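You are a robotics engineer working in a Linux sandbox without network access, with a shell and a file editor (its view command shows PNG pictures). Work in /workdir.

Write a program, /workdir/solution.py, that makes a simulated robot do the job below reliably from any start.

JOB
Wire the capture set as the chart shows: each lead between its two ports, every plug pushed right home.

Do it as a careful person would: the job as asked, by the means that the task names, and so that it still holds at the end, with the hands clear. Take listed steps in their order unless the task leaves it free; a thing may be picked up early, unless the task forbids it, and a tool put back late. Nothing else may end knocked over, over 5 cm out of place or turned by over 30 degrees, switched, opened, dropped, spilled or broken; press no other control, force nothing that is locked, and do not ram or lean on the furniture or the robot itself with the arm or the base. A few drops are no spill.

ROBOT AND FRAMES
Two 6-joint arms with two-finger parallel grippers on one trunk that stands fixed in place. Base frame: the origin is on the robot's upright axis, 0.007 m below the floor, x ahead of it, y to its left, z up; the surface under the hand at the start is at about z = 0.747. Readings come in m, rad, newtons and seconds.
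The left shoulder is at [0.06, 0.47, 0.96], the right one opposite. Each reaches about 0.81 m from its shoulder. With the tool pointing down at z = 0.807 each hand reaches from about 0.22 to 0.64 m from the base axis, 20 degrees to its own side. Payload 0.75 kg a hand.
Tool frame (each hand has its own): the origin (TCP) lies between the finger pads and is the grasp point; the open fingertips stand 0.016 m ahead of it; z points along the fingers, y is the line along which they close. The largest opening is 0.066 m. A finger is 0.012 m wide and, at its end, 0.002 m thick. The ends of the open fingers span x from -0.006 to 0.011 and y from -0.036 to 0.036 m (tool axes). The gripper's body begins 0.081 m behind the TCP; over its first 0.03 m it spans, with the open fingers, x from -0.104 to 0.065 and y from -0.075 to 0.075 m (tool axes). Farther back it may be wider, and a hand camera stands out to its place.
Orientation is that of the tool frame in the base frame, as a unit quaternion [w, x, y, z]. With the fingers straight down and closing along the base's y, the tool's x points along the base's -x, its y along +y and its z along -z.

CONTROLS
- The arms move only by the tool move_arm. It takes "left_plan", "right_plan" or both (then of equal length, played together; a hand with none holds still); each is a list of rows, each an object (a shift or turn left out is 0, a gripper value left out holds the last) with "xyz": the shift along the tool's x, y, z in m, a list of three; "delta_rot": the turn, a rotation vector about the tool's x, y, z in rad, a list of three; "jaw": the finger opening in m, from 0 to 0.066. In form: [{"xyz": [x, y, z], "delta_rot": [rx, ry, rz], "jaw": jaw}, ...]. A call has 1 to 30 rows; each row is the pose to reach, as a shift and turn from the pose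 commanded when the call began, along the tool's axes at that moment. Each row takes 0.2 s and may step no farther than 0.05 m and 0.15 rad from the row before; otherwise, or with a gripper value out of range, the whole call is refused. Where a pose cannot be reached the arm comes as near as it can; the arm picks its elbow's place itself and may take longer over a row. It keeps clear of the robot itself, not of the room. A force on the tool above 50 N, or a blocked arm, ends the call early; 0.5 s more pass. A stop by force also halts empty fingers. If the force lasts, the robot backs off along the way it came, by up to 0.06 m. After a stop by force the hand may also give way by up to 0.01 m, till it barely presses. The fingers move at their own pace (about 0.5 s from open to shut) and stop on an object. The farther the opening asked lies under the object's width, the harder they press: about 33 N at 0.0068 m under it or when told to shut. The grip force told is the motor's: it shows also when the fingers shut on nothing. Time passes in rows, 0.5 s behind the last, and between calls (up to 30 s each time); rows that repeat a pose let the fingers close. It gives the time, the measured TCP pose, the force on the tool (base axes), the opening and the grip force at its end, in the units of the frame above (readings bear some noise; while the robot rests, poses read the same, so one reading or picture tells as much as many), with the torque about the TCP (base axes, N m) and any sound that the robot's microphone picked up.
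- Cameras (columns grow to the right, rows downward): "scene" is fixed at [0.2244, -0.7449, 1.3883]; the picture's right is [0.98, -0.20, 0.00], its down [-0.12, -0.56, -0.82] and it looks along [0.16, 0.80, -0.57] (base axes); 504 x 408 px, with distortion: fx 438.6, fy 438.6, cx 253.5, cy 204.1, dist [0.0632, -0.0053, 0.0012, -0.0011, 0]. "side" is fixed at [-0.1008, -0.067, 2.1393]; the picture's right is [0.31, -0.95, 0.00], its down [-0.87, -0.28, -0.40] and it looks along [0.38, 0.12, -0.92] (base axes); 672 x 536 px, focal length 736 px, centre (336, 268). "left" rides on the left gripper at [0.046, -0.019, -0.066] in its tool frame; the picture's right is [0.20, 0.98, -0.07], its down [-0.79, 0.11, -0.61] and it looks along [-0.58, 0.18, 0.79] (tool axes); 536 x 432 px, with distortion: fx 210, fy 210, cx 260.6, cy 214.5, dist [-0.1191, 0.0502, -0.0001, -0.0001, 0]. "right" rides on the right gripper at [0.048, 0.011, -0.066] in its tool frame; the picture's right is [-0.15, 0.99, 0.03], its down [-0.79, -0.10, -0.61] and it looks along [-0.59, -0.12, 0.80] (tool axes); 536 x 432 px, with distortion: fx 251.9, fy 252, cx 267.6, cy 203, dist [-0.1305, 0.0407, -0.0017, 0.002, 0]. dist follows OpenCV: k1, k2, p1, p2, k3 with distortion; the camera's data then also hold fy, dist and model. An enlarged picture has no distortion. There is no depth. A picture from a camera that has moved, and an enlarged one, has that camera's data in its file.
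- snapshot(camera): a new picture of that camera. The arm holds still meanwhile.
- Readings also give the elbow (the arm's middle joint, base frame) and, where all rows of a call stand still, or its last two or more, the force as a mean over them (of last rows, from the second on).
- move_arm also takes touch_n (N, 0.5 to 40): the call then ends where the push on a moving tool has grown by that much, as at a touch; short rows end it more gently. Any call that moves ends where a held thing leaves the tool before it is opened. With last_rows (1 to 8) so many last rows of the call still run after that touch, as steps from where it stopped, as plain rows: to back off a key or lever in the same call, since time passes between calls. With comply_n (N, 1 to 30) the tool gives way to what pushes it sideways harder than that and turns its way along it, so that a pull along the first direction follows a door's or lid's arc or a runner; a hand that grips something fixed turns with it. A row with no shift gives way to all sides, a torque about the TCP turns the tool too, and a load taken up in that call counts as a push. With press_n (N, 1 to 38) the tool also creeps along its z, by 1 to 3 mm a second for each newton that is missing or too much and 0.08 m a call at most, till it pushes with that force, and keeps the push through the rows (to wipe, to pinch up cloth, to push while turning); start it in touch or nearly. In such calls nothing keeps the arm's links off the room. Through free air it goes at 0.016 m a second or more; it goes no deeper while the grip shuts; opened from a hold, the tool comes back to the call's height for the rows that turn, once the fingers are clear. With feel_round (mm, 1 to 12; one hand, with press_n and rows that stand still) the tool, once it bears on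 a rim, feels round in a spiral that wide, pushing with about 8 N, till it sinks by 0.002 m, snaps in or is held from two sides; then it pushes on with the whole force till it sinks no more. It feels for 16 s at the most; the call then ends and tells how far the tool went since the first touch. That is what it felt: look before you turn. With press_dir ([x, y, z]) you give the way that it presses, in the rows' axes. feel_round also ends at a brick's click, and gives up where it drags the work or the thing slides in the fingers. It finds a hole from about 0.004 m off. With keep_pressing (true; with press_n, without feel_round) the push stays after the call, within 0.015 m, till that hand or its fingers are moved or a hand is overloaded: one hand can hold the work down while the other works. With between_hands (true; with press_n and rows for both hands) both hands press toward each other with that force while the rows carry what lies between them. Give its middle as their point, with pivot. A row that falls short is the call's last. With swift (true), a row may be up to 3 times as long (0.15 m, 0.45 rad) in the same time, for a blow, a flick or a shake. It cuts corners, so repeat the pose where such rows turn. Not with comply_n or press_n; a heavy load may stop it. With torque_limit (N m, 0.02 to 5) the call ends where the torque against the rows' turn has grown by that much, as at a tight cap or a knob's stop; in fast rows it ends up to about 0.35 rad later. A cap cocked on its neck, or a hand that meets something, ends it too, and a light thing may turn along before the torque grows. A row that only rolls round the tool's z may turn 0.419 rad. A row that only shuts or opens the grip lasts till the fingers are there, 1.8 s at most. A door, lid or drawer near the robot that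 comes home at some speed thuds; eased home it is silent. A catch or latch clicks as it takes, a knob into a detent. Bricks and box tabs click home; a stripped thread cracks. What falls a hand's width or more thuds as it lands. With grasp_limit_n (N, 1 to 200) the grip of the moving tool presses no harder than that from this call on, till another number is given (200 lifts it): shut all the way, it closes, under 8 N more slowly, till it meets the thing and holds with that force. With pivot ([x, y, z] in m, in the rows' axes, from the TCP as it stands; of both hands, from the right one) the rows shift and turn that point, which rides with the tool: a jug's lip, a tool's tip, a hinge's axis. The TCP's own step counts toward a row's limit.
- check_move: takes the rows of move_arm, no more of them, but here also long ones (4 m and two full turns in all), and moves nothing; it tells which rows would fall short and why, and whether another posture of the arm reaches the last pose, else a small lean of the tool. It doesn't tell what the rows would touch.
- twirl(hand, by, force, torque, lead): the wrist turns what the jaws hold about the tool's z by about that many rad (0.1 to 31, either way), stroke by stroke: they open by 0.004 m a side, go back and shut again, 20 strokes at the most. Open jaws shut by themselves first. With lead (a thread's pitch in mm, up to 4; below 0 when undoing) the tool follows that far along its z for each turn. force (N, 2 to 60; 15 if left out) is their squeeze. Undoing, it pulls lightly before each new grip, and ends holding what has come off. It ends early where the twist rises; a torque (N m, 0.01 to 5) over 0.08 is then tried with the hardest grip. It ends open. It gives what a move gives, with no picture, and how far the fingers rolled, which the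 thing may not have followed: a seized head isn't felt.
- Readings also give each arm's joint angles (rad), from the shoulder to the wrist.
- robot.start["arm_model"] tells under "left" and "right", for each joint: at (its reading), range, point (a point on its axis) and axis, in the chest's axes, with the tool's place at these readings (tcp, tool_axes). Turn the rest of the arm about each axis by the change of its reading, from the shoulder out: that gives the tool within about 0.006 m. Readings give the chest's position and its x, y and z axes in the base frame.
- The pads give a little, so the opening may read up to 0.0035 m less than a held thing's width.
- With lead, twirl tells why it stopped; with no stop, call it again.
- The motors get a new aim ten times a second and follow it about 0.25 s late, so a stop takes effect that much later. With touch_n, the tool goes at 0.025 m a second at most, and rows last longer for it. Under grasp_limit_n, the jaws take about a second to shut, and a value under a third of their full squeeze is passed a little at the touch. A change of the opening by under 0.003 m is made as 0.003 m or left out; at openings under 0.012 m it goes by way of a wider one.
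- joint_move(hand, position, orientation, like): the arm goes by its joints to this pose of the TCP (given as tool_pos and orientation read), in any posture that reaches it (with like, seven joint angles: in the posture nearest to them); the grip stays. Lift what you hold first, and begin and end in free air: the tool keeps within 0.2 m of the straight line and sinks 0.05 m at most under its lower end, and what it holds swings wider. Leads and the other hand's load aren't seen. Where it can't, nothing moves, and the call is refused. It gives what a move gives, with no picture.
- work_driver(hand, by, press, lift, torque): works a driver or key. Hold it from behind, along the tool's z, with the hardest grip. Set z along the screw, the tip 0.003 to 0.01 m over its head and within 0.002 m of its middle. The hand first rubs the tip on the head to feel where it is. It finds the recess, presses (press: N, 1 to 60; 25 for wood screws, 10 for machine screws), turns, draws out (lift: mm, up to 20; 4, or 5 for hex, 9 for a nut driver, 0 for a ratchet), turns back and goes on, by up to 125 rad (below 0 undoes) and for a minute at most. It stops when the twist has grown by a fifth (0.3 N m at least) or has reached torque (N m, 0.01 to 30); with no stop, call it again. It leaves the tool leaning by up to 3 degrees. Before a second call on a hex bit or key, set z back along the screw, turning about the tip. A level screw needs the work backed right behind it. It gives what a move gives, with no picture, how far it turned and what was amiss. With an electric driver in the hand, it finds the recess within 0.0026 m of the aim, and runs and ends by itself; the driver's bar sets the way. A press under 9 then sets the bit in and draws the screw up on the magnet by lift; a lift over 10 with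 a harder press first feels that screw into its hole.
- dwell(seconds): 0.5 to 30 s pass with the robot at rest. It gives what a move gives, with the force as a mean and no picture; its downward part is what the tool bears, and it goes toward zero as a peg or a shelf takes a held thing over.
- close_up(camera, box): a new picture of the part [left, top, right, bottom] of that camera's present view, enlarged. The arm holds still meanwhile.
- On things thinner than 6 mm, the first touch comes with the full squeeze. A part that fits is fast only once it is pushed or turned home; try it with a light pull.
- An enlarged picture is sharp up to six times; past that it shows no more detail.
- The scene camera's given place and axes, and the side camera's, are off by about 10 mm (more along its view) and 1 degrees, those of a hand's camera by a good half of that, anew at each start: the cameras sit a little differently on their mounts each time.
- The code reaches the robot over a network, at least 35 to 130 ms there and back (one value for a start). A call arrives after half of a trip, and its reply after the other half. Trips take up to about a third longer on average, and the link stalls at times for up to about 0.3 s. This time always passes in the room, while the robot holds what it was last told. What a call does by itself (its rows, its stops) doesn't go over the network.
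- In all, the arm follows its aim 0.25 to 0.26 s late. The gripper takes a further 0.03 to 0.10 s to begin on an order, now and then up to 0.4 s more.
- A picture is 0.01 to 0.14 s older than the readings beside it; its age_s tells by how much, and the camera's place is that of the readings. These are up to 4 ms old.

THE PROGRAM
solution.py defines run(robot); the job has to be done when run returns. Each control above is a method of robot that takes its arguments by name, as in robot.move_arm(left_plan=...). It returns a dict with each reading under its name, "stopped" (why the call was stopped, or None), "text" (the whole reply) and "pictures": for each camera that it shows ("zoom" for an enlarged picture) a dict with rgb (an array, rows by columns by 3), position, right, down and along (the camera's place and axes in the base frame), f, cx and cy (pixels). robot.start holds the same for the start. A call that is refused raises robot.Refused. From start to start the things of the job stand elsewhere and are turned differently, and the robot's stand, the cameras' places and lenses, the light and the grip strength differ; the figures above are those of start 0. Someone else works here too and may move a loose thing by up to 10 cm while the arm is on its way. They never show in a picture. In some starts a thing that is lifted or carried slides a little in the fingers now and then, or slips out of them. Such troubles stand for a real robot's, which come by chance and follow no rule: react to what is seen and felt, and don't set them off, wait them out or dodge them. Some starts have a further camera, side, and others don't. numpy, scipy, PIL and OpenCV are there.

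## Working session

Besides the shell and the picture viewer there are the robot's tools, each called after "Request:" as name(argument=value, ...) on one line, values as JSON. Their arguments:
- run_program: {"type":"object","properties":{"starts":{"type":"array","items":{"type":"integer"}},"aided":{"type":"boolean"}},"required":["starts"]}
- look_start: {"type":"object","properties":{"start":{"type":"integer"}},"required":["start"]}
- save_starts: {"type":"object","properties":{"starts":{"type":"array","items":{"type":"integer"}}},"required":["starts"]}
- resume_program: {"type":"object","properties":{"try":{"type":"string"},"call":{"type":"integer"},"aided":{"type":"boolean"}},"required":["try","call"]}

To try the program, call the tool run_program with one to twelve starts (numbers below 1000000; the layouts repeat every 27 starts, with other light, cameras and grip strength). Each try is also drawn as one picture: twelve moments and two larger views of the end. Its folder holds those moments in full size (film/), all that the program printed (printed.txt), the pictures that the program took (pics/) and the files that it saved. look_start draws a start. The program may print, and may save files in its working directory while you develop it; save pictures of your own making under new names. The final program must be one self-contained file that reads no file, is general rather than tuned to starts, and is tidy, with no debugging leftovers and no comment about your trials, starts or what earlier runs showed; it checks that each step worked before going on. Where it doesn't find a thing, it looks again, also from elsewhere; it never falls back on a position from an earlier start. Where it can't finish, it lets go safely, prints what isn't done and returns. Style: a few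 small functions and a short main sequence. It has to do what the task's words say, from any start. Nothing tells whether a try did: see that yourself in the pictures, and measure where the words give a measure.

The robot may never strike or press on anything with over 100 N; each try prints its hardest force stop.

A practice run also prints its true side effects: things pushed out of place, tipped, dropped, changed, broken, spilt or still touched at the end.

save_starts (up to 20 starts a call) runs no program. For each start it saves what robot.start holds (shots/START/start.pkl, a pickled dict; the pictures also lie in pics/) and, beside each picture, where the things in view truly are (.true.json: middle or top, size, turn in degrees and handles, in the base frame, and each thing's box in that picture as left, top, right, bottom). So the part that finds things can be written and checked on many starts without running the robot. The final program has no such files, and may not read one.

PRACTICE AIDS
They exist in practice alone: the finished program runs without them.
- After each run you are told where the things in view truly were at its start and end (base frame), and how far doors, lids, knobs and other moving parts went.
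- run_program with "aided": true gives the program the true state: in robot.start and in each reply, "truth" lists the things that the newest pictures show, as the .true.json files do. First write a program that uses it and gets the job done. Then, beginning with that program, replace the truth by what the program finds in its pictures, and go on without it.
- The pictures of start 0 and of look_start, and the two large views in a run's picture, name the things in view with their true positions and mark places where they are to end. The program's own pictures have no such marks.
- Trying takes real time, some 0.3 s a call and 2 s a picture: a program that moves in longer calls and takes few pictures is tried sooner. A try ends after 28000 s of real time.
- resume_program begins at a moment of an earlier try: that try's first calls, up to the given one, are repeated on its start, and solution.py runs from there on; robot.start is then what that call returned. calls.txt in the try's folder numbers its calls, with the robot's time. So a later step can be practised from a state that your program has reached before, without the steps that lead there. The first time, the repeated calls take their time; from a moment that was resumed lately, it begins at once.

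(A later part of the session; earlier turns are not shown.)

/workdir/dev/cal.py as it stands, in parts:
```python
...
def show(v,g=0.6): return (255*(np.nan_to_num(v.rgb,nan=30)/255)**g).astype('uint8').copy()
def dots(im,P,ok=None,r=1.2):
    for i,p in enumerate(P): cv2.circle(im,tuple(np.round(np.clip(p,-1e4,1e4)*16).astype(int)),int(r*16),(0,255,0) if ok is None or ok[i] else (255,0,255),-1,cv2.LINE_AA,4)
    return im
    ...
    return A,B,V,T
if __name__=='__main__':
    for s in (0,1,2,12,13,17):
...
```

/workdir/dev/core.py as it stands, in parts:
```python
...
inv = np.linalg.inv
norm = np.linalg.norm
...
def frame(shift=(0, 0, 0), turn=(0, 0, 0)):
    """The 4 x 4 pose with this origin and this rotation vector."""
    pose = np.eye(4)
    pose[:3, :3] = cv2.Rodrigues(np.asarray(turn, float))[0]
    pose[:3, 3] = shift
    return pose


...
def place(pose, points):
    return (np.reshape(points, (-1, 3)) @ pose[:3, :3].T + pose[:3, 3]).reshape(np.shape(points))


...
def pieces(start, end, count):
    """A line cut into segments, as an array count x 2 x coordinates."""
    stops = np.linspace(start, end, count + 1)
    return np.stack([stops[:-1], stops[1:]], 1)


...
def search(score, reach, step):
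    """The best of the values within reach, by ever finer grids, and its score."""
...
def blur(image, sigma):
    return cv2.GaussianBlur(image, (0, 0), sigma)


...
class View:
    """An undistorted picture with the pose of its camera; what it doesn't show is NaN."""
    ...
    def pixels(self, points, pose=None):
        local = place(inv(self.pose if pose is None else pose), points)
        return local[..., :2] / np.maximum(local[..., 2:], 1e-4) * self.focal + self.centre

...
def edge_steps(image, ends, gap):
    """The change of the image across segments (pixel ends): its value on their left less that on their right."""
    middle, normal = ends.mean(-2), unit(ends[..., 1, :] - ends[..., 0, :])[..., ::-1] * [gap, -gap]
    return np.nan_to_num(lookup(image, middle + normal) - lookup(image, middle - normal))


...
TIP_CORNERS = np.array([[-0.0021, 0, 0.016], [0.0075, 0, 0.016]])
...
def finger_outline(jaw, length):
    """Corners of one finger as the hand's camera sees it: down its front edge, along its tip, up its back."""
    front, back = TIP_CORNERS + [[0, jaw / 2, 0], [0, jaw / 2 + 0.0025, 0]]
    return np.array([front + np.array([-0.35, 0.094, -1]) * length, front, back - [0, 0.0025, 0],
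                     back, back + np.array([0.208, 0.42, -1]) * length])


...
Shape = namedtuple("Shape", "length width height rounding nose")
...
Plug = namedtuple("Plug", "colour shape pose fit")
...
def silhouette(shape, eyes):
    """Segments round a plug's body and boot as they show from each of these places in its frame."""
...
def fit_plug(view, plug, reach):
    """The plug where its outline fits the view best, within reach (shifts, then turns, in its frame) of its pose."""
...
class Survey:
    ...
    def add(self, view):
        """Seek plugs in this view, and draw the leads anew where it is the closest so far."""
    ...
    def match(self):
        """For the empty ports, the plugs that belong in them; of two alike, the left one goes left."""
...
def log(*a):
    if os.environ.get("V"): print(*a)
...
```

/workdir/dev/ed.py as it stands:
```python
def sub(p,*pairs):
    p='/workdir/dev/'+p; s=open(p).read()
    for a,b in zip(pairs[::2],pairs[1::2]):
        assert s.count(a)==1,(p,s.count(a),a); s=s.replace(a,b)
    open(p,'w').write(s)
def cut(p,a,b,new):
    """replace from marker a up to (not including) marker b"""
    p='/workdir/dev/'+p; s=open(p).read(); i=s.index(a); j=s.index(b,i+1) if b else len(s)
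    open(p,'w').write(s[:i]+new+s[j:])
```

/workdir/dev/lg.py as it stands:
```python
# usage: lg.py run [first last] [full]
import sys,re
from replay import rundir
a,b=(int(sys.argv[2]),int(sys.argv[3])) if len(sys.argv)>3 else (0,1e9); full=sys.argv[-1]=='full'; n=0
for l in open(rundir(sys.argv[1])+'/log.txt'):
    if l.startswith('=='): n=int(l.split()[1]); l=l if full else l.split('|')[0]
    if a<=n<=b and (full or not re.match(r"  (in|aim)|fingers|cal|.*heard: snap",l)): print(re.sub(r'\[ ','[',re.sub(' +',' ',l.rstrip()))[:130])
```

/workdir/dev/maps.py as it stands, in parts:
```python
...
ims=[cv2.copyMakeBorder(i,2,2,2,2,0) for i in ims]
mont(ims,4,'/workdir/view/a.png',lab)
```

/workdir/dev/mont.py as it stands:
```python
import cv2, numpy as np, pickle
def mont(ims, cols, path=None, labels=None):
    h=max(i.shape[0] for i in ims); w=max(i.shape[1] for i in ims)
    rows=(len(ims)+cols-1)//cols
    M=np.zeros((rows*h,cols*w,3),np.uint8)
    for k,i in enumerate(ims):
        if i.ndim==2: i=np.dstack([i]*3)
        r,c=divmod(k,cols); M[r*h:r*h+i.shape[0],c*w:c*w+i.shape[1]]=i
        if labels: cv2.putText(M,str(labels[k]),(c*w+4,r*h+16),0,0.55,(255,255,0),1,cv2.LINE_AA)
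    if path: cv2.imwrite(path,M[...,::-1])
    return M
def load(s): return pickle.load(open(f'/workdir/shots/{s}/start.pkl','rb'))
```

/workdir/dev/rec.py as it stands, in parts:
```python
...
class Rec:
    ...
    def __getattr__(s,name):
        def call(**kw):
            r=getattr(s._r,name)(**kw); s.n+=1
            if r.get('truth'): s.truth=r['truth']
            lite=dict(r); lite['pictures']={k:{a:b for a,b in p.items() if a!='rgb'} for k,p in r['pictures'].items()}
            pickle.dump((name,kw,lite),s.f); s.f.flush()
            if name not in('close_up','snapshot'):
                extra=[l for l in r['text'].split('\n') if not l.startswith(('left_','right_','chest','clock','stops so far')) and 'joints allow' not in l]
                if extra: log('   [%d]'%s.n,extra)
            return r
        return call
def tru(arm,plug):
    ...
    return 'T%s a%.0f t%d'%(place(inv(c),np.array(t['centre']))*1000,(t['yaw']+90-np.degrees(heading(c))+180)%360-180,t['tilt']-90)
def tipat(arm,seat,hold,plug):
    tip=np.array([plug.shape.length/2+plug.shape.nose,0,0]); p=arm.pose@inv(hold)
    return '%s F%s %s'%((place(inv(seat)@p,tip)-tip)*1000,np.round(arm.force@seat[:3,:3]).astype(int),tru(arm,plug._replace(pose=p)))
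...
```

```bash
cd /workdir/dev && cat > sm.py <<'E'
# one line per move
import sys,re,glob
for d in sum((sorted(glob.glob('/workdir/runs/'+a+('' if 'start' in a else '_*')),key=lambda s:int(s.split('start')[-1])) for a in sys.argv[1:] if a!='all'),[]):
    print('#',d.split('/')[-1]); cur=[]; out=[]
    for l in open(d+'/log.txt'):
        l=re.sub(r'\[ ','[',re.sub(' +',' ',l.rstrip()))
        if l.startswith('=='):
            cur=[re.sub(r'\.\d*| c0.00','',l.split('|')[0][3:].replace(' c0.00','').replace('c0.','c')).replace('left','L').replace('right','R').strip()]; out.append(cur)
        elif l.startswith(' end'):
            m=re.match(r' end \((.*?)\) (\w+) \[(\S+)',l); cur.append('%s%s@%s'%('+' if m[2]=='True' else '-',m[1].replace(', 0, 0','').replace(' ',''),m[3])+('' if m[2]=='True' or ' t' not in l else l[l.rindex(' t'):].strip()))
        elif l.startswith(' lay'): cur.append('lay')
        elif 'snap' in l and 'pop' not in l and 'stop' not in l: pass
        elif l.startswith(' home?'):
            m=re.match(r' home\? \w+ \d+ (\S+) \[(\S+)',l)
            if float(m[1])<.5 or abs(float(m[2]))>2.5: cur.append('home%s/%s'%(m[1],m[2]))
        elif re.match(r' (TROUBLE|\[|!)',l): cur.append(l.strip()[:70])
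    clean=0
    for c in out:
        if len(c)==2 and c[1][0]=='+' and 'all' not in sys.argv: print(c[0].split()[1][:2]+c[1].split('@')[0].split(',')[0],end=' '); clean=1
        else: print(('\n' if clean else '')+'  '+' '.join(c)); clean=0
    if clean: print()
E
python3 sm.py 018
```

```text
# 018_start0
  99 TRACK L 25 [424 193] -4 -21,0,-5@-4.8t3 +18@-1.1
SY+12 
  185 LINK R 30 [465 -209] -11 +15@-2.5 home0.93/-2.7
PO+18 MA+18 
  289 DATA R 20 [447 -269 ] -59 STAGE c14 lay
  308 DATA R 20 [470 -187] -18 -21,6,0@-3.2t-2 +18@-0.3
  363 CHARGE L 20 [401 231] -1 STAGE c09 lay [372] ['stopped in row 10 (left hand): the arm was blocked; the comman TROUBLE the left arm stopped in row 10 (left hand): the arm was blocke
CH+12 LO+18 
# 018_start1
SY+15 TR+18 DA+15 
  197 CHARGE L 20 [323 208] 29 -18,0,5@6.6t20 -9@4.4t23 -9@4.5t23 lay TROUBLE the white plug can't be laid down as meant 249
LI+18 
  295 CHARGE L 15 [412 491] 17 STAGE lay
  314 CHARGE L 15 [420 451] 6 STAGE lay
  333 CHARGE L 15 [421 452] 6 STAGE lay
LO+15 
  385 CHARGE L 10 [419 470] 3 STAGE lay
PO+18 
  438 CHARGE L 10 [399 491] 17 STAGE lay
  457 MAIN L 20 [402 379] 41 STAGE c05 lay
  476 MAIN L 20 [417 304] 1 +15@0.7 home0.47/1.8
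  509 CHARGE L 20 [368 444] 47 lay TROUBLE the white plug can't be laid down as meant 517
CH+15 
# 018_start3
  101 LINK R 20 [416 -258] -6 [102] ['head pan, tilt: [0.021, 0.836]'] [103] ['head pan, tilt: [0.021, 0.836]'] [105] ['head pan, tilt: [0.021, 0.836]'] [106] ['head pan, tilt: [0.021, 0.836]'] [107] ['head pan, tilt: [0.021, 0.836]'] [108] ['head pan, tilt: [0.021, 0.836]'] [109] ['head pan, tilt: [0.021, 0.836]'] [110] ['head pan, tilt: [0.021, 0.836]'] [111] ['head pan, tilt: [0.021, 0.836]'] [112] ['head pan, tilt: [0.021, 0.836]'] [114] ['head pan, tilt: [0.021, 0.836]'] [115] ['head pan, tilt: [0.021, 0.836]'] [116] ['head pan, tilt: [0.021, 0.836]'] [117] ['head pan, tilt: [0.021, 0.836]'] [118] ['head pan, tilt: [0.021, 0.836]'] [119] ['head pan, tilt: [0.021, 0.836]'] [120] ['head pan, tilt: [0.021, 0.836]'] [121] ['head pan, tilt: [0.021, 0.836]'] [122] ['head pan, tilt: [0.021, 0.836]'] +15@-0.7 [124] ['head pan, tilt: [0.021, 0.836]'] [125] ['head pan, tilt: [0.021, 0.836]'] [126] ['head pan, tilt: [0.021, 0.836]'] [129] ['head pan, tilt: [0.021, 0.836]'] [130] ['head pan, tilt: [0.021, 0.836]']
  134 DATA R 20 [394 -307] -57 [135] ['head pan, tilt: [0.021, 0.836]'] [136] ['head pan, tilt: [0.021, 0.836]'] [138] ['head pan, tilt: [0.021, 0.836]'] [139] ['head pan, tilt: [0.021, 0.836]'] [140] ['head pan, tilt: [0.021, 0.836]'] [141] ['head pan, tilt: [0.021, 0.836]'] [142] ['head pan, tilt: [0.021, 0.836]'] [143] ['head pan, tilt: [0.021, 0.836]'] [144] ['head pan, tilt: [0.021, 0.836]'] [145] ['head pan, tilt: [0.021, 0.836]'] [147] ['head pan, tilt: [0.021, 0.836]'] [148] ['head pan, tilt: [0.021, 0.836]'] [149] ['head pan, tilt: [0.021, 0.836]'] [150] ['head pan, tilt: [0.021, 0.836]'] [151] ['head pan, tilt: [0.021, 0.836]'] [152] ['head pan, tilt: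 [0.021, 0.836]'] [153] ['head pan, tilt: [0.021, 0.836]'] [154] ['head pan, tilt: [0.021, 0.836]'] [155] ['head pan, tilt: [0.021, 0.836]'] [156] ['head pan, tilt: [0.021, 0.836]'] [157] ['head pan, tilt: [0.021, 0.836]'] [158] ['head pan, tilt: [0.021, 0.836]'] +18@-0.3 [160] ['head pan, tilt: [0.021, 0.836]'] [161] ['head pan, tilt: [0.021, 0.836]'] [162] ['head pan, tilt: [0.021, 0.836]'] [165] ['head pan, tilt: [0.021, 0.836]'] [166] ['head pan, tilt: [0.021, 0.836]']
  170 MAIN L 15 [350 285] -14 [171] ['head pan, tilt: [0.021, 0.836]'] [172] ['head pan, tilt: [0.021, 0.836]'] [174] ['head pan, tilt: [0.021, 0.836]'] [175] ['head pan, tilt: [0.021, 0.836]'] [176] ['head pan, tilt: [0.021, 0.836]'] [177] ['head pan, tilt: [0.021, 0.836]'] [178] ['head pan, tilt: [0.021, 0.836]'] [179] ['head pan, tilt: [0.021, 0.836]'] [180] ['head pan, tilt: [0.021, 0.836]'] [181] ['head pan, tilt: [0.021, 0.836]'] [183] ['head pan, tilt: [0.021, 0.836]'] [184] ['head pan, tilt: [0.021, 0.836]'] [185] ['head pan, tilt: [0.021, 0.836]'] [186] ['head pan, tilt: [0.021, 0.836]'] [187] ['head pan, tilt: [0.021, 0.836]'] [188] ['head pan, tilt: [0.021, 0.836]'] [189] ['head pan, tilt: [0.021, 0.836]'] [190] ['head pan, tilt: [0.021, 0.836]'] [191] ['head pan, tilt: [0.021, 0.836]'] [192] ['head pan, tilt: [0.021, 0.836]'] [193] ['head pan, tilt: [0.021, 0.836]'] +15@2.9 [195] ['head pan, tilt: [0.021, 0.836]'] [196] ['head pan, tilt: [0.021, 0.836]'] [197] ['head pan, tilt: [0.021, 0.836]'] home0.65/11.1 [200] ['head pan, tilt: [0.021, 0.836]'] [201] ['head pan, tilt: [0.021, 0.836]']
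  205 SYNC R 20 [359 -168] -4 c01 [206] ['head pan, tilt: [0.021, 0.836]'] [207] ['head pan, tilt: [0.021, 0.836]'] [209] ['head pan, tilt: [0.021, 0.836]'] [210] ['head pan, tilt: [0.021, 0.836]'] [211] ['head pan, tilt: [0.021, 0.836]'] [212] ['head pan, tilt: [0.021, 0.836]'] [213] ['head pan, tilt: [0.021, 0.836]'] lay [214] ['head pan, tilt: [0.021, 0.836]'] [215] ['head pan, tilt: [0.021, 0.836]'] [216] ['head pan, tilt: [0.021, 0.836]'] [217] ['head pan, tilt: [0.021, 0.836]'] [218] ['head pan, tilt: [0.021, 0.836]'] [219] ['head pan, tilt: [0.021, 0.836]'] [220] ['head pan, tilt: [0.021, 0.836]']
  224 SYNC R 20 [382 -228] -31 c01 [225] ['head pan, tilt: [0.021, 0.836]'] [226] ['head pan, tilt: [0.021, 0.836]'] [228] ['head pan, tilt: [0.021, 0.836]'] [229] ['head pan, tilt: [0.021, 0.836]'] [230] ['head pan, tilt: [0.021, 0.836]'] [231] ['head pan, tilt: [0.021, 0.836]'] [232] ['head pan, tilt: [0.021, 0.836]'] lay [233] ['head pan, tilt: [0.021, 0.836]'] [234] ['head pan, tilt: [0.021, 0.836]'] [235] ['head pan, tilt: [0.021, 0.836]'] [236] ['head pan, tilt: [0.021, 0.836]'] [237] ['head pan, tilt: [0.021, 0.836]'] [238] ['head pan, tilt: [0.021, 0.836]'] [239] ['head pan, tilt: [0.021, 0.836]']
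  243 SYNC R 20 [389 -321] -20 [244] ['head pan, tilt: [0.021, 0.836]'] [245] ['head pan, tilt: [0.021, 0.836]'] [247] ['head pan, tilt: [0.021, 0.836]'] [248] ['head pan, tilt: [0.021, 0.836]'] [249] ['head pan, tilt: [0.021, 0.836]'] [250] ['head pan, tilt: [0.021, 0.836]'] [251] ['head pan, tilt: [0.021, 0.836]'] [252] ['head pan, tilt: [0.021, 0.836]'] [253] ['head pan, tilt: [0.021, 0.836]'] [254] ['head pan, tilt: [0.021, 0.836]'] [256] ['head pan, tilt: [0.021, 0.836]'] [257] ['head pan, tilt: [0.021, 0.836]'] [258] ['head pan, tilt: [0.021, 0.836]'] [259] ['head pan, tilt: [0.021, 0.836]'] [260] ['head pan, tilt: [0.021, 0.836]'] [261] ['head pan, tilt: [0.021, 0.836]'] [262] ['head pan, tilt: [0.021, 0.836]'] +9@-0.6 [264] ['head pan, tilt: [0.021, 0.836]'] [265] ['head pan, tilt: [0.021, 0.836]'] [266] ['head pan, tilt: [0.021, 0.836]'] [269] ['head pan, tilt: [0.021, 0.836]'] [270] ['head pan, tilt: [0.021, 0.836]']
  274 TRACK L 20 [380 43] 45 [275] ['head pan, tilt: [0.021, 0.836]'] [276] ['head pan, tilt: [0.021, 0.836]'] [278] ['head pan, tilt: [0.021, 0.836]'] [279] ['head pan, tilt: [0.021, 0.836]'] [280] ['head pan, tilt: [0.021, 0.836]'] [281] ['head pan, tilt: [0.021, 0.836]'] [282] ['head pan, tilt: [0.021, 0.836]'] [283] ['head pan, tilt: [0.021, 0.836]'] [284] ['head pan, tilt: [0.021, 0.836]'] [285] ['head pan, tilt: [0.021, 0.836]'] [287] ['head pan, tilt: [0.021, 0.836]'] [288] ['head pan, tilt: [0.021, 0.836]'] [289] ['head pan, tilt: [0.021, 0.836]'] [290] ['head pan, tilt: [0.021, 0.836]'] [291] ['head pan, tilt: [0.021, 0.836]'] [292] ['head pan, tilt: [0.021, 0.836]'] [293] ['head pan, tilt: [0.021, 0.836]'] [294] ['head pan, tilt: [0.021, 0.836]'] [295] ['head pan, tilt: [0.021, 0.836]'] [296] ['head pan, tilt: [0.021, 0.836]'] [297] ['head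 pan, tilt: [0.021, 0.836]'] +15@0.3 [299] ['head pan, tilt: [0.021, 0.836]'] [300] ['head pan, tilt: [0.021, 0.836]'] [301] ['head pan, tilt: [0.021, 0.836]'] [304] ['head pan, tilt: [0.021, 0.836]'] [305] ['head pan, tilt: [0.021, 0.836]']
  309 CHARGE L 20 [389 121] 18 [310] ['head pan, tilt: [0.021, 0.836]'] [311] ['head pan, tilt: [0.021, 0.836]'] [313] ['head pan, tilt: [0.021, 0.836]'] [314] ['head pan, tilt: [0.021, 0.836]'] [315] ['head pan, tilt: [0.021, 0.836]'] [316] ['head pan, tilt: [0.021, 0.836]'] [317] ['head pan, tilt: [0.021, 0.836]'] [318] ['head pan, tilt: [0.021, 0.836]'] [319] ['head pan, tilt: [0.021, 0.836]'] [320] ['head pan, tilt: [0.021, 0.836]'] [322] ['head pan, tilt: [0.021, 0.836]'] [323] ['head pan, tilt: [0.021, 0.836]'] [324] ['head pan, tilt: [0.021, 0.836]'] [325] ['head pan, tilt: [0.021, 0.836]'] [326] ['head pan, tilt: [0.021, 0.836]'] [327] ['head pan, tilt: [0.021, 0.836]'] [328] ['head pan, tilt: [0.021, 0.836]'] [329] ['head pan, tilt: [0.021, 0.836]'] +12@-0.5 [331] ['head pan, tilt: [0.021, 0.836]'] [332] ['head pan, tilt: [0.021, 0.836]'] [333] ['head pan, tilt: [0.021, 0.836]'] [336] ['head pan, tilt: [0.021, 0.836]'] [337] ['head pan, tilt: [0.021, 0.836]']
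  341 LOW L 20 [399 141] -58 [342] ['head pan, tilt: [0.021, 0.836]'] [343] ['head pan, tilt: [0.021, 0.836]'] [345] ['head pan, tilt: [0.021, 0.836]'] [346] ['head pan, tilt: [0.021, 0.836]'] [347] ['head pan, tilt: [0.021, 0.836]'] [348] ['head pan, tilt: [0.021, 0.836]'] [349] ['head pan, tilt: [0.021, 0.836]'] [350] ['head pan, tilt: [0.021, 0.836]'] [351] ['head pan, tilt: [0.021, 0.836]'] [352] ['head pan, tilt: [0.021, 0.836]'] [354] ['head pan, tilt: [0.021, 0.836]'] [355] ['head pan, tilt: [0.021, 0.836]'] [356] ['head pan, tilt: [0.021, 0.836]'] [357] ['head pan, tilt: [0.021, 0.836]'] [358] ['head pan, tilt: [0.021, 0.836]'] [359] ['head pan, tilt: [0.021, 0.836]'] [360] ['head pan, tilt: [0.021, 0.836]'] +9@-1.5 [362] ['head pan, tilt: [0.021, 0.836]'] [363] ['head pan, tilt: [0.021, 0.836]'] [364] ['head pan, tilt: [0.021, 0.836]'] [367] ['head pan, tilt: [0.021, 0.836]'] [368] ['head pan, tilt: [0.021, 0.836]']
  372 POWER L 20 [339 127] -44 [373] ['head pan, tilt: [0.021, 0.836]'] [374] ['head pan, tilt: [0.021, 0.836]'] [376] ['head pan, tilt: [0.021, 0.836]'] [377] ['head pan, tilt: [0.021, 0.836]'] [378] ['head pan, tilt: [0.021, 0.836]'] [379] ['head pan, tilt: [0.021, 0.836]'] [380] ['head pan, tilt: [0.021, 0.836]'] [381] ['head pan, tilt: [0.021, 0.836]'] [382] ['head pan, tilt: [0.021, 0.836]'] [383] ['head pan, tilt: [0.021, 0.836]'] [385] ['head pan, tilt: [0.021, 0.836]'] [386] ['head pan, tilt: [0.021, 0.836]'] [387] ['head pan, tilt: [0.021, 0.836]'] [388] ['head pan, tilt: [0.021, 0.836]'] [389] ['head pan, tilt: [0.021, 0.836]'] [390] ['head pan, tilt: [0.021, 0.836]'] [391] ['head pan, tilt: [0.021, 0.836]'] [392] ['head pan, tilt: [0.021, 0.836]'] [393] ['head pan, tilt: [0.021, 0.836]'] [394] ['head pan, tilt: [0.021, 0.836]'] [395] ['head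 pan, tilt: [0.021, 0.836]'] [396] ['head pan, tilt: [0.021, 0.836]'] +18@3.9 [398] ['head pan, tilt: [0.021, 0.836]'] [399] ['head pan, tilt: [0.021, 0.836]'] [400] ['head pan, tilt: [0.021, 0.836]'] home0.62/11.1 [403] ['head pan, tilt: [0.021, 0.836]'] [404] ['head pan, tilt: [0.021, 0.836]']
# 018_start4
DA+18 LI+18 TR+15 PO+18 CH+12 
  274 LOW L 20 [397 81 ] -88 lay
LO+15 
  326 MAIN L 20 [459 341] 57 +12@-2.1 home0.62/13.8
  360 SYNC R 20 [447 -64] 5 STAGE c08 lay [369] ['stopped in row 11 (right hand): the force on the tool passed i TROUBLE the right arm stopped in row 11 (right hand): the force on the
SY+15 
# 018_start12
CH+18 LO+18 TR+18 
  209 SYNC R 35 [445 -30] 14 -15@-5.3t-1 -15@-5.4t1 -15@-4.6t8 lay
  272 SYNC R 35 [488 -179] -8 lay
  291 SYNC R 35 [485 -177] -6 -18,0,-5@7.4t-32 -9@7.3t-32 -9@7.1t-32 lay
  355 SYNC R 35 [476 -178 ] -7 -15@-5.t-11 -15@-4.2t-14 -15@-4.4t-14 lay
PO+18 
  456 MAIN L 20 [542 356] 29 +18,0,5@-0.3 home0.56/12.3
  493 SYNC R 35 [488 -178] -6 lay
  512 SYNC R 35 [462 -196] -10 -15@-5.2t2 -18,6,0@4.3t33 -9@4.3t36 lay
SY+18 
  615 LINK R 20 [433 -175] -9 STAGE c26 lay
DA+18 
  668 LINK L 20 [405 8] 34 STAGE c16 lay TROUBLE the blue plug can't be laid down as meant 676 [677] ['heard: pop']
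  683 LINK L 20 [448 37] 43 STAGE lay
  702 LINK L 40 [462 4] 7 +18,0,5@-2.2 home0.94/-3.1
# 018_start17
TR+15 SY+12 LI+18 DA+15 PO+15 MA+15 
  301 CHARGE L 20 [390 97] -57 [310] ['stopped in row 15 (left hand): the held thing left the tool; t TROUBLE the left arm stopped in row 15 (left hand): the held thing lef
  318 CHARGE L 20 [442 161] -72 c13 [327] ['stopped in row 19 (left hand): the force on the tool passed it TROUBLE the left arm stopped in row 19 (left hand): the force on the t
CH+12 
  370 LOW L 20 [465 135] -57 STAGE c05 TROUBLE the fingers missed the white plug 376
  383 LOW L 20 [465 135 ] -57 c05 TROUBLE the fingers missed the white plug 389
  396 LOW L 20 [466 142] -48 STAGE c13 [402] ['heard: pop'] TROUBLE the fingers missed the white plug 402
  409 LOW L 20 [465 142] -51 c17 TROUBLE the fingers missed the white plug 415
  422 LOW L 25 [477 163] -37 STAGE c08 [427] ['stopped in row 8 (left hand): the force on the tool passed its TROUBLE the left arm stopped in row 8 (left hand): the force on the to
  435 None
```

```bash
cd /workdir/dev && python3 -c "
from ed import *
sub('rec.py',\"'stops so far')\",\"'stops so far','head pan')\")
sub('sm.py',\"        if l.startswith('=='):\",\"        if 'head pan' in l: continue\n        if l.startswith('=='):\", \"' '.join(c));\",\"' '.join(c)[:260]);\")
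sub('lg.py','heard: snap','heard: snap|.*head pan')
"; cat > sd.py <<'E'
from cal import *
from mont import *
import glob
def sides(pat):
    for f in sorted(glob.glob('/workdir/runs/%s/side*.pkl'%pat)):
        rgb,pose,focal,centre,tool,width,colour,shape,hold,T=pickle.load(open(f,'rb'))
        yield f.split('start')[1].replace('/side0',':')[:-4],View(rgb,pose,focal,centre),tool,width,Plug(colour,Shape(*shape),tool@inv(hold),0),T
if __name__=='__main__':
    S=list(sides('018_*')); print(len(S)); ims=[];lab=[]
    seen=set()
    for n,v,tool,w,p,T in S:
        k=(n.split(':')[0],p.colour,p.shape.width<.014 and p.colour=='white')
        if k in seen or (p.colour in('blue',)): continue
        seen.add(k)
        im=show(v)[60:-60,60:-60][::-1,::-1]; ims.append(cv2.resize(im,None,fx=.8,fy=.8)); lab.append(n)
    mont(ims,6,'/workdir/view/a.png',lab)
E
python3 sd.py
```

```text
64
```

View /workdir/view/a.png

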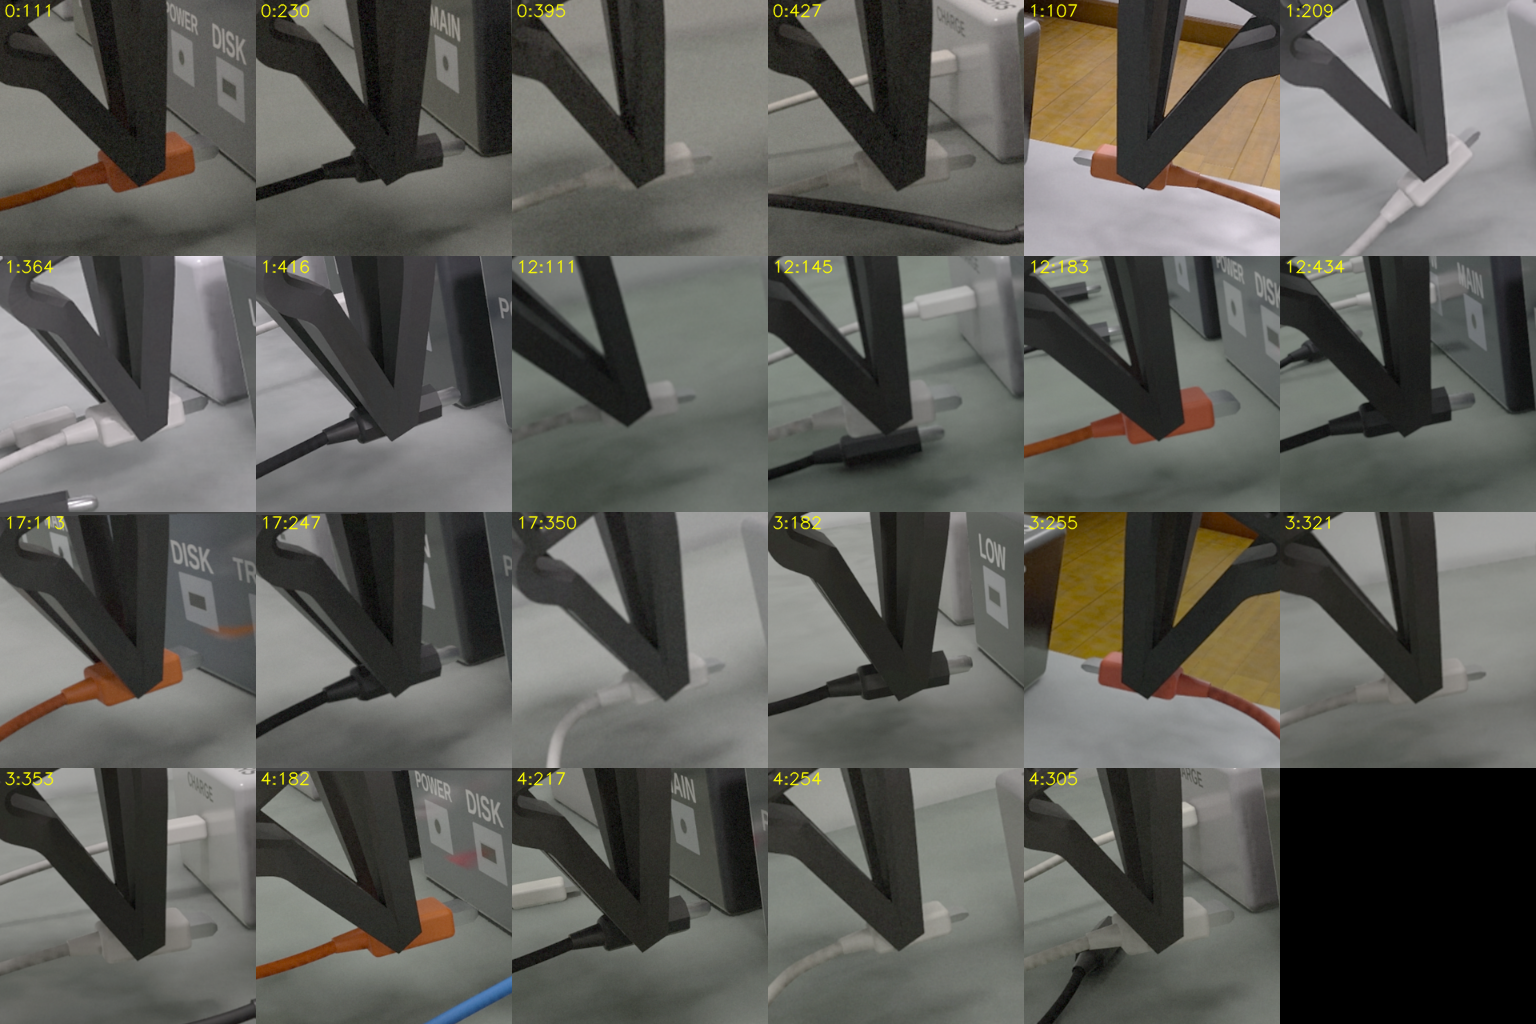

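```bash
cd /workdir/dev && cat > sd2.py <<'E'
from sd import *
def flank(jaw,side,length):
    front,back=TIP_CORNERS+[0,jaw/2+0.0025,0]
    return np.array([front+np.array([-0.35,0.42,-1])*length,front,back,back+np.array([0.208,0.42,-1])*length])[::side]*[1,side,1]
def prep(v,tool,w):
    side=int(np.sign(place(inv(tool),v.pose[:3,3])[1]))
    c=flank(w,side,0.035)
    edges=np.r_[pieces(*c[:2],10),pieces(*c[1:3],4),pieces(*c[2:],10)]
    image=np.log(blur(v.grey,2)+8); cam=inv(tool)@v.pose
    shift,fit=search(lambda s:np.tanh(3*edge_steps(image,v.pixels(edges+s[:,None,None],cam),3)).mean(1),[0.012,0,0.012],[0.0008]*3)
    t2=tool@frame(shift)
    cov=np.zeros(v.grey.shape,np.uint8); pts=np.r_[c,finger_outline(w,0.035)*[1,side,1]]
    cv2.fillPoly(cov,[cv2.convexHull(v.pixels(place(t2,pts)).astype(np.int32))],1)
    rgb=v.rgb.copy(); rgb[cov>0]=np.nan
    return View(rgb,v.pose,v.focal,v.centre),t2,shift,fit,edges
def truth(p,T):
    class A: 
        class robot: truth=T
    return tru2(A,p)
exec(open('rec.py').read().split('def tipat')[0].split('return call')[1].replace('def tru','def tru2'))
if __name__=='__main__':
  ims=[];lab=[]
  for n,v,tool,w,p,T in list(sides('018_*'))[::4]:
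    v2,t2,shift,fit,edges=prep(v,tool,w)
    print(n,shift*1000,round(fit,2))
    im=dots(show(v),v.pixels(place(t2,edges.mean(1))))[70:-70,70:-70][::-1,::-1]; ims.append(im); lab.append(n)
  mont(ims[:10],5,'/workdir/view/a.png',lab)
E
python3 sd2.py
```

```text
0:111 [-11.4   0.   -3.3] 0.3
0:230 [-12.6   0.   -2.3] 0.29
0:395 [ 11.8   0.  -11.4] 0.29
1:174 [-8.9  0.  -8.9] 0.34
1:271 [-11.5   0.    0.3] 0.25
1:539 [12.8  0.  -8.4] 0.36
12:221 [-12.8   0.   -1.9] 0.21
12:319 [-11.9   0.    3.4] 0.18
12:397 [-13.    0.   -2.7] 0.21
12:539 [-11.1   0.   -2.8] 0.21
12:714 [12.  0. 12.] 0.19
17:214 [-9.7  0.  -8.7] 0.36
3:113 [-12.9   0.   10.2] 0.2
3:286 [ 12.2   0.  -11.7] 0.24
4:111 [-8.3  0.  -6.9] 0.22
4:254 [ 13.4   0.  -10.6] 0.34
```

View /workdir/view/a.png

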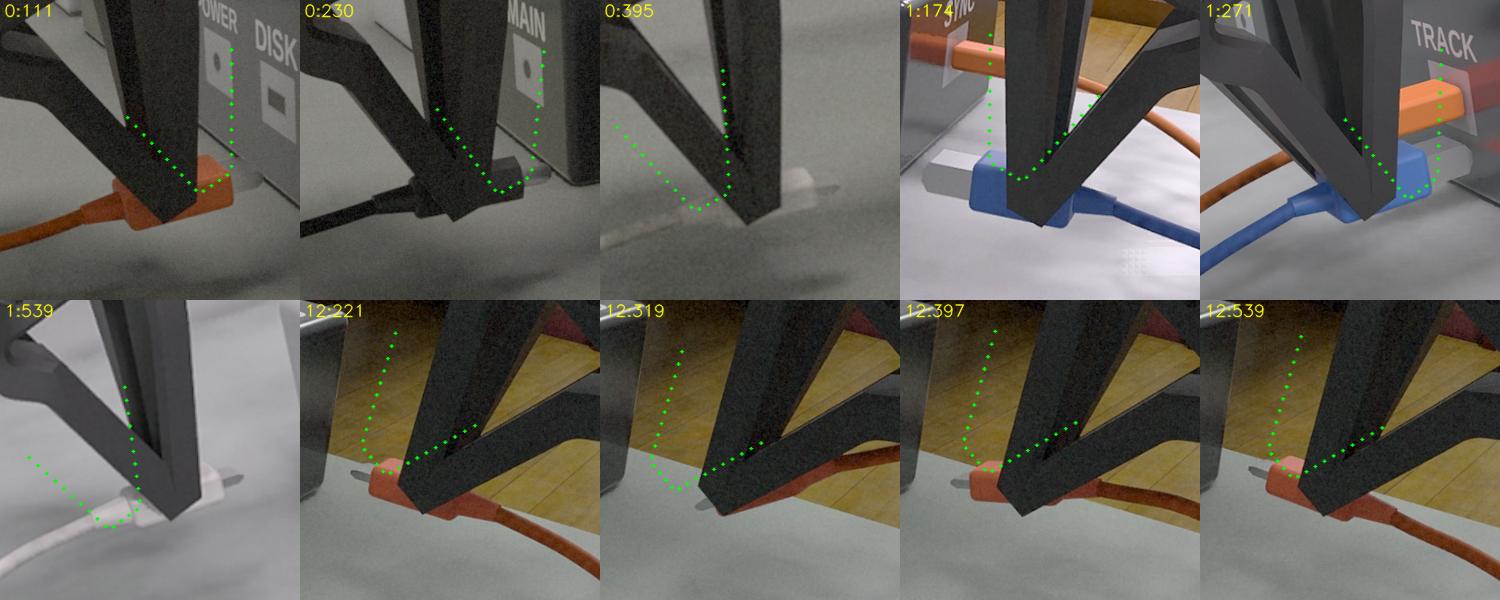

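```bash
cd /workdir/dev && sed -i 's/\[::side\]/[::-side]/' sd2.py && python3 sd2.py
```

```text
0:111 [-0.4  0.  -1.3] 0.98
0:230 [-0.2  0.  -2.3] 0.72
0:395 [ 1.8  0.  -1.6] 1.0
1:174 [0.3 0.  0. ] 0.97
1:271 [ 0.4  0.  -1.7] 0.79
1:539 [-1.2  0.  -0.2] 0.99
12:221 [ 0.  0. -2.] 0.97
12:319 [ 0.4  0.  -1.7] 0.96
12:397 [ 0.2  0.  -1.4] 0.97
12:539 [ 0.3  0.  -1.7] 0.97
12:714 [-0.4  0.  -2.2] 0.99
17:214 [-0.7  0.   1. ] 0.98
3:113 [ 2.1  0.  -1.7] 0.97
3:286 [-0.2  0.   0.7] 0.87
4:111 [-0.5  0.   0.3] 0.95
4:254 [ 1.2  0.  -3.2] 0.99
```

View /workdir/view/a.png

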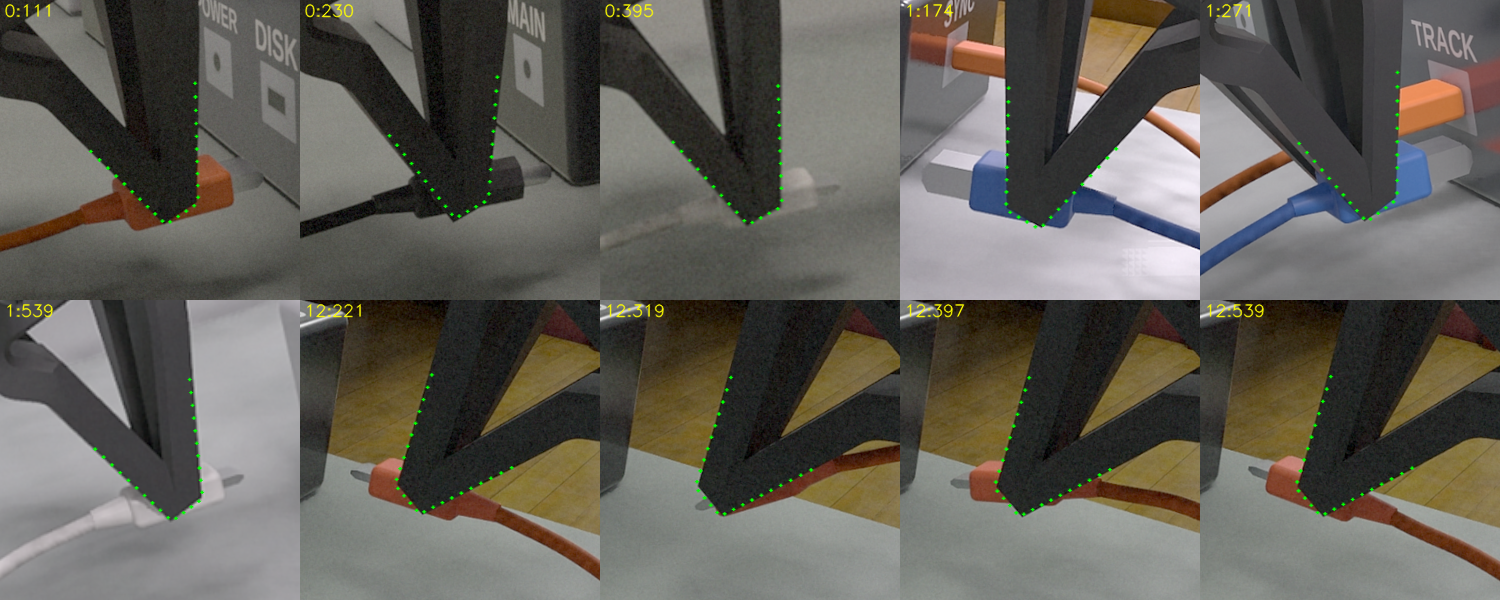

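```bash
cd /workdir/dev && cat > sd3.py <<'E'
from sd2 import *
import core
def tr(p,T):
    c=p.pose@frame(((p.shape.nose-0.012)/2,0,0)); t=min(T,key=lambda t:norm(t['centre']-c[:3,3]))
    d=(np.array(t['centre'])-c[:3,3])*1000
    return np.array([d[0],d[2],t['tilt']-90-np.degrees(np.arcsin(p.pose[2,0]))])
def load(pat):
    D=[]
    for n,v,tool,w,p,T in sides(pat):
        v2,t2,shift,fit,edges=prep(v,tool,w)
        D.append((n,v2,tool,t2,p,T))
    off={}
    for s in {d[0].split(':')[0] for d in D}:
        off[s]=np.median([tr(d[4],d[5]) for d in D if d[0].split(':')[0]==s],0)*[1,1,0]
    return D,off
def evaluate(D,off,fit,bad=1.0,pic=True):
    E={}; ims=[];lab=[]
    for n,v,tool,t2,p,T in D:
        q=fit(v,p._replace(pose=t2@inv(tool)@p.pose))
        e=tr(q._replace(pose=tool@inv(t2)@q.pose),T)-off[n.split(':')[0]]; e0=tr(p,T)-off[n.split(':')[0]]
        tip=e[1]+np.radians(e[2])*(p.shape.length/2+p.shape.nose+.002)*1000; tip0=e0[1]+np.radians(e0[2])*(p.shape.length/2+p.shape.nose+.002)*1000
        E.setdefault(p.colour,[]).append(np.r_[e,tip,e0,tip0,q.fit])
        if abs(e[0])>2.5*bad or abs(tip)>1.8*bad or abs(e[2])>4*bad:
            if pic: print(n,p.colour,e,round(tip,1),'prior',e0,round(q.fit,2))
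            seg=silhouette(q.shape,place(inv(q.pose),v.pose[:3,3])[None])[0]
            ims.append(dots(show(v),v.pixels(place(q.pose,seg.mean(1))),r=1)[120:-120,70:-70][::-1,::-1]); lab.append(n)
    for c,e in E.items():
        e=np.array(e); print(c,len(e),'med',np.median(e[:,:4],0),'rms',np.sqrt((e[:,:8]**2).mean(0)),'fit %.2f %.2f'%(e[:,8].min(),np.median(e[:,8])))
    if ims and pic: mont(ims[:15],5,'/workdir/view/a.png',lab)
if __name__=='__main__':
    D,off=load('018_*')
    evaluate(D,off,lambda v,p:fit_plug(v,p,(0.012,0,0.006,0,0.6,0)))
E
python3 sd3.py
```

```text
0:230 black [-2.2  3.1  1.5] 3.8 prior [-2.2  0.8  0.8] 0.59
0:265 black [-2.4  2.8 -0.2] 2.7 prior [-1.6 -0.3  0.6] 0.58
0:341 blue [-1.1  1.8  0.6] 2.1 prior [-1.2  1.7 -0.1] 0.52
0:395 white [-2.5  1.5 -1.2] 1.1 prior [ 0.2 -0.2  2.4] 0.37
0:427 white [ 6.8  4.7 25.8] 15.3 prior [-0.2  0.2 -0. ] 0.37
1:107 orange [-0.8  3.   3.5] 4.2 prior [ 0.6 -0.2 -0.1] 0.36
1:364 white [-3.5  4.7 11.2] 9.3 prior [ 0.4  0.2 -2.4] 0.51
1:416 black [-8.8  8.1 -1.7] 7.4 prior [-1.3  0.  -0.3] 0.7
1:488 black [-7.8  9.2 -1.7] 8.5 prior [-2.1  1.2 -3.1] 0.72
1:539 white [-2.   1.8  3.7] 3.1 prior [-0.5  0.1  0.1] 0.48
12:111 white [-5.   7.3 -1.4] 6.9 prior [-3.6  1.7 -2.1] 0.29
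12:145 white [-3.   7.1 -4.3] 5.3 prior [-2.7  0.6 -2.2] 0.45
12:303 orange [ 11.2  -3.9 -13.5] -8.3 prior [-1.1  1.6 -8.5] 0.34
12:332 orange [ 2.6 -0.1  3.6] 1.1 prior [ -9.1   4.6 -32.2] 0.28
12:367 orange [ 12.2  -4.5 -16.6] -10.0 prior [  0.6   3.  -10.9] 0.32
12:382 orange [ 12.8  -4.6 -16.4] -9.9 prior [-0.   2.5 -9.9] 0.33
12:397 orange [ 11.6  -5.  -18.1] -11.0 prior [  0.    2.6 -13. ] 0.33
12:434 black [-2.6  0.3 -0.1] 0.2 prior [-1.3 -0.6 -0.1] 0.57
12:468 black [-2.7  0.9 -0.7] 0.6 prior [-2.  -0.6  0. ] 0.59
12:558 orange [1.7 3.3 1.4] 3.8 prior [-6.2 -1.1 35.8] 0.46
17:146 orange [2.2 1.2 3.5] 2.4 prior [ 4.6 -0.6 -0.1] 0.49
17:247 black [-2.5  2.1  1. ] 2.5 prior [-2.5  0.5  0.3] 0.56
17:280 black [-3.3  2.3  5.2] 4.5 prior [-3.3  0.5  0.2] 0.52
17:350 white [11.7  3.  -2. ] 2.3 prior [-0.9 -0.4 -2. ] 0.32
3:255 orange [0.3 0.9 3.6] 2.1 prior [ 1.3  0.3 -2.1] 0.44
3:321 white [ 9.   4.8 -5.9] 2.8 prior [-1.5 -0.4 -0.1] 0.27
3:353 white [ 9.9 -1.3 15.9] 5.2 prior [ 0.1 -0.2  0.1] 0.27
4:217 black [-1.8  1.9  0.3] 2.0 prior [-0.7  0.7 -1.9] 0.57
4:392 orange [-1.6  2.1  3.3] 3.2 prior [-1.6  1.3 -5.3] 0.46
orange 25 med [1.  1.  0.2 1.1] rms [ 5.   2.2  6.7  4.3  3.1  1.8 12.6  2.8] fit 0.28 0.42
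blue 13 med [-0.2  0.3 -1.2 -0.2] rms [0.9 0.9 1.4 0.9 1.6 0.9 1.  0.9] fit 0.41 0.52
black 12 med [-2.5  2.  -0.1  2.3] rms [4.  4.  1.9 3.9 2.4 0.6 1.1 0.5] fit 0.52 0.57
white 14 med [-1.1  1.7 -1.3  2.6] rms [ 5.5  3.7  9.   5.6  3.5  3.  11.1  1.2] fit 0.27 0.43
```

View /workdir/view/a.png

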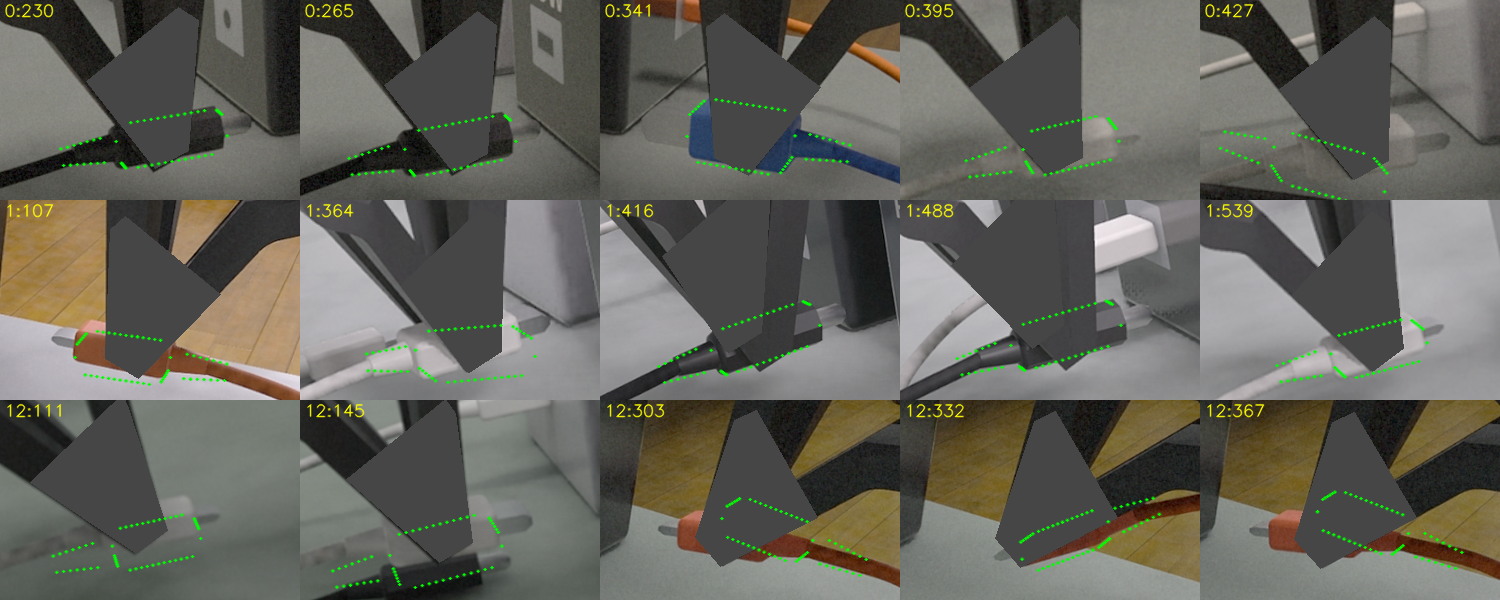

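```bash
cd /workdir/dev && cat > st.py <<'E'
import sys,re,glob,numpy as np
np.set_printoptions(precision=2,suppress=True,linewidth=200)
vec=lambda l,k=0:np.array(re.findall(r'\[(.*?)\]',l)[k].split(),float)
R=[]
for d in sum((glob.glob('/workdir/runs/%s_*'%a) for a in sys.argv[1:]),[]):
    for l in open(d+'/log.txt'):
        if l.startswith('=='): port=l.split()[2]; k=0; n=l.split()[1]
        elif l.startswith(' grip'): g=vec(l)
        elif l.startswith('  in (3,'): first=vec(l)
        elif l.startswith('  in'): prev=vec(l)
        elif l.startswith('  end'):
            R.append((port,'True' in l,k,g,first,vec(l),d[-2:]+':'+n)); k+=1
S=[r for r in R if r[1]]
g=np.array([r[3][2] for r in S]); e=np.array([r[5] for r in S])
print(len(S),'first',sum(r[2]==0 for r in S),'of',sum(r[2]==0 for r in R),'end mean',e.mean(0),'sd',e.std(0),'grip z',g.mean(),g.std(),'slope',np.polyfit(g,e[:,2],1),'sd if constraint',(e[:,2]+g).std(),(e[:,2]+g).mean())
for p in sorted({r[0] for r in R}):
    e=np.array([r[5] for r in S if r[0]==p]); print(p,len(e),e.mean(0),e.std(0))
E
python3 st.py 018; python3 lg.py 018_start0 99 99 full | grep "  in\|end" | cut -c1-80
```

```text
47 first 45 of 52 end mean [-0.04  0.05  0.07] sd [1.44 0.33 0.42] grip z 0.023404255319148942 0.5842663215092732 slope [-0.2   0.07] sd if constraint 0.6213348850534121 0.08936170212765959
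CHARGE 6 [ 0.    0.2  -0.32] [0.55 0.26 0.2 ]
DATA 6 [-0.32  0.23  0.43] [0.5  0.24 0.46]
LINK 6 [-1.27 -0.13  0.27] [0.95 0.34 0.24]
LOW 5 [-0.22  0.1  -0.14] [0.84 0.48 0.22]
MAIN 6 [0.85 0.03 0.07] [1.67 0.31 0.55]
POWER 6 [ 1.55 -0.   -0.07] [1.16 0.16 0.36]
SYNC 6 [0.03 0.05 0.08] [1.8  0.31 0.23]
TRACK 6 [-0.97 -0.05  0.17] [1.03 0.32 0.44]
 end (21, 0, -5) False [-4.8 -0. -0.7] F[-40 20 -4] T[-0.8 1.7 -3.7] a-1 t3
 end (18, 0, 0) True [-1.1 -0. 0.2] F[-24 11 -3] T[-0.6 1.7 -3.3] a-0 t3
```

```bash
cd /workdir/dev && cat maps.py; python3 maps.py 018_start17; python3 lg.py 018_start17 301 318
```

```text
# usage: maps.py run  -> montage of survey maps
import sys
from replay import *
from mont import *
ims=[];lab=[]
for r in sys.argv[1:]:
    F=sorted(glob.glob(rundir(r)+'/map*.png')); ims+=[cv2.resize(cv2.imread(f)[...,::-1],None,fx=.5,fy=.5,interpolation=cv2.INTER_AREA) for f in F]; lab+=[r]+['']*(len(F)-1)
ims=[cv2.copyMakeBorder(i,2,2,2,2,0) for i in ims]
mont(ims,4,'/workdir/view/a.png',lab)
== 301 CHARGE left 20 [390.7 97.2] -57 c0.00
 hover 304 0.93 [1.6 -1.2] T[-2.2 1.3 2.6] a0 t-4
 down -0.0029 [0.6 -0.5 -0.2] [0.2 0.5 -0.4] [-2.6 2.6 7.2]
 grip -1.5 [0.3 0. -0.4] T[-3. 1.5 2.6] a-1 t-4
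 [310] ['stopped in row 15 (left hand): the held thing left the tool; the commanded pose is now the measured one']
 TROUBLE the left arm stopped in row 15 (left hand): the held thing left the tool; the commanded pose is now the measured one 310
== 318 CHARGE left 20 [442.1 161.4] -72 c0.13
 hover 321 0.93 [-1. -1.2] T[-2.5 0. 1.6] a-0 t-1
 down -0.0019 [-1. 0.3 -1.5] [0.4 1.2 -0.2] [-6.9 3.7 6.7]
 grip -1.5 [0. 0. -0.] T[-2.5 0.5 1.6] a1 t0
 [327] ['stopped in row 19 (left hand): the force on the tool passed its limit at 50 N (the readings are from after the stop); the
 TROUBLE the left arm stopped in row 19 (left hand): the force on the tool passed its limit at 50 N (the readings are from after t
```

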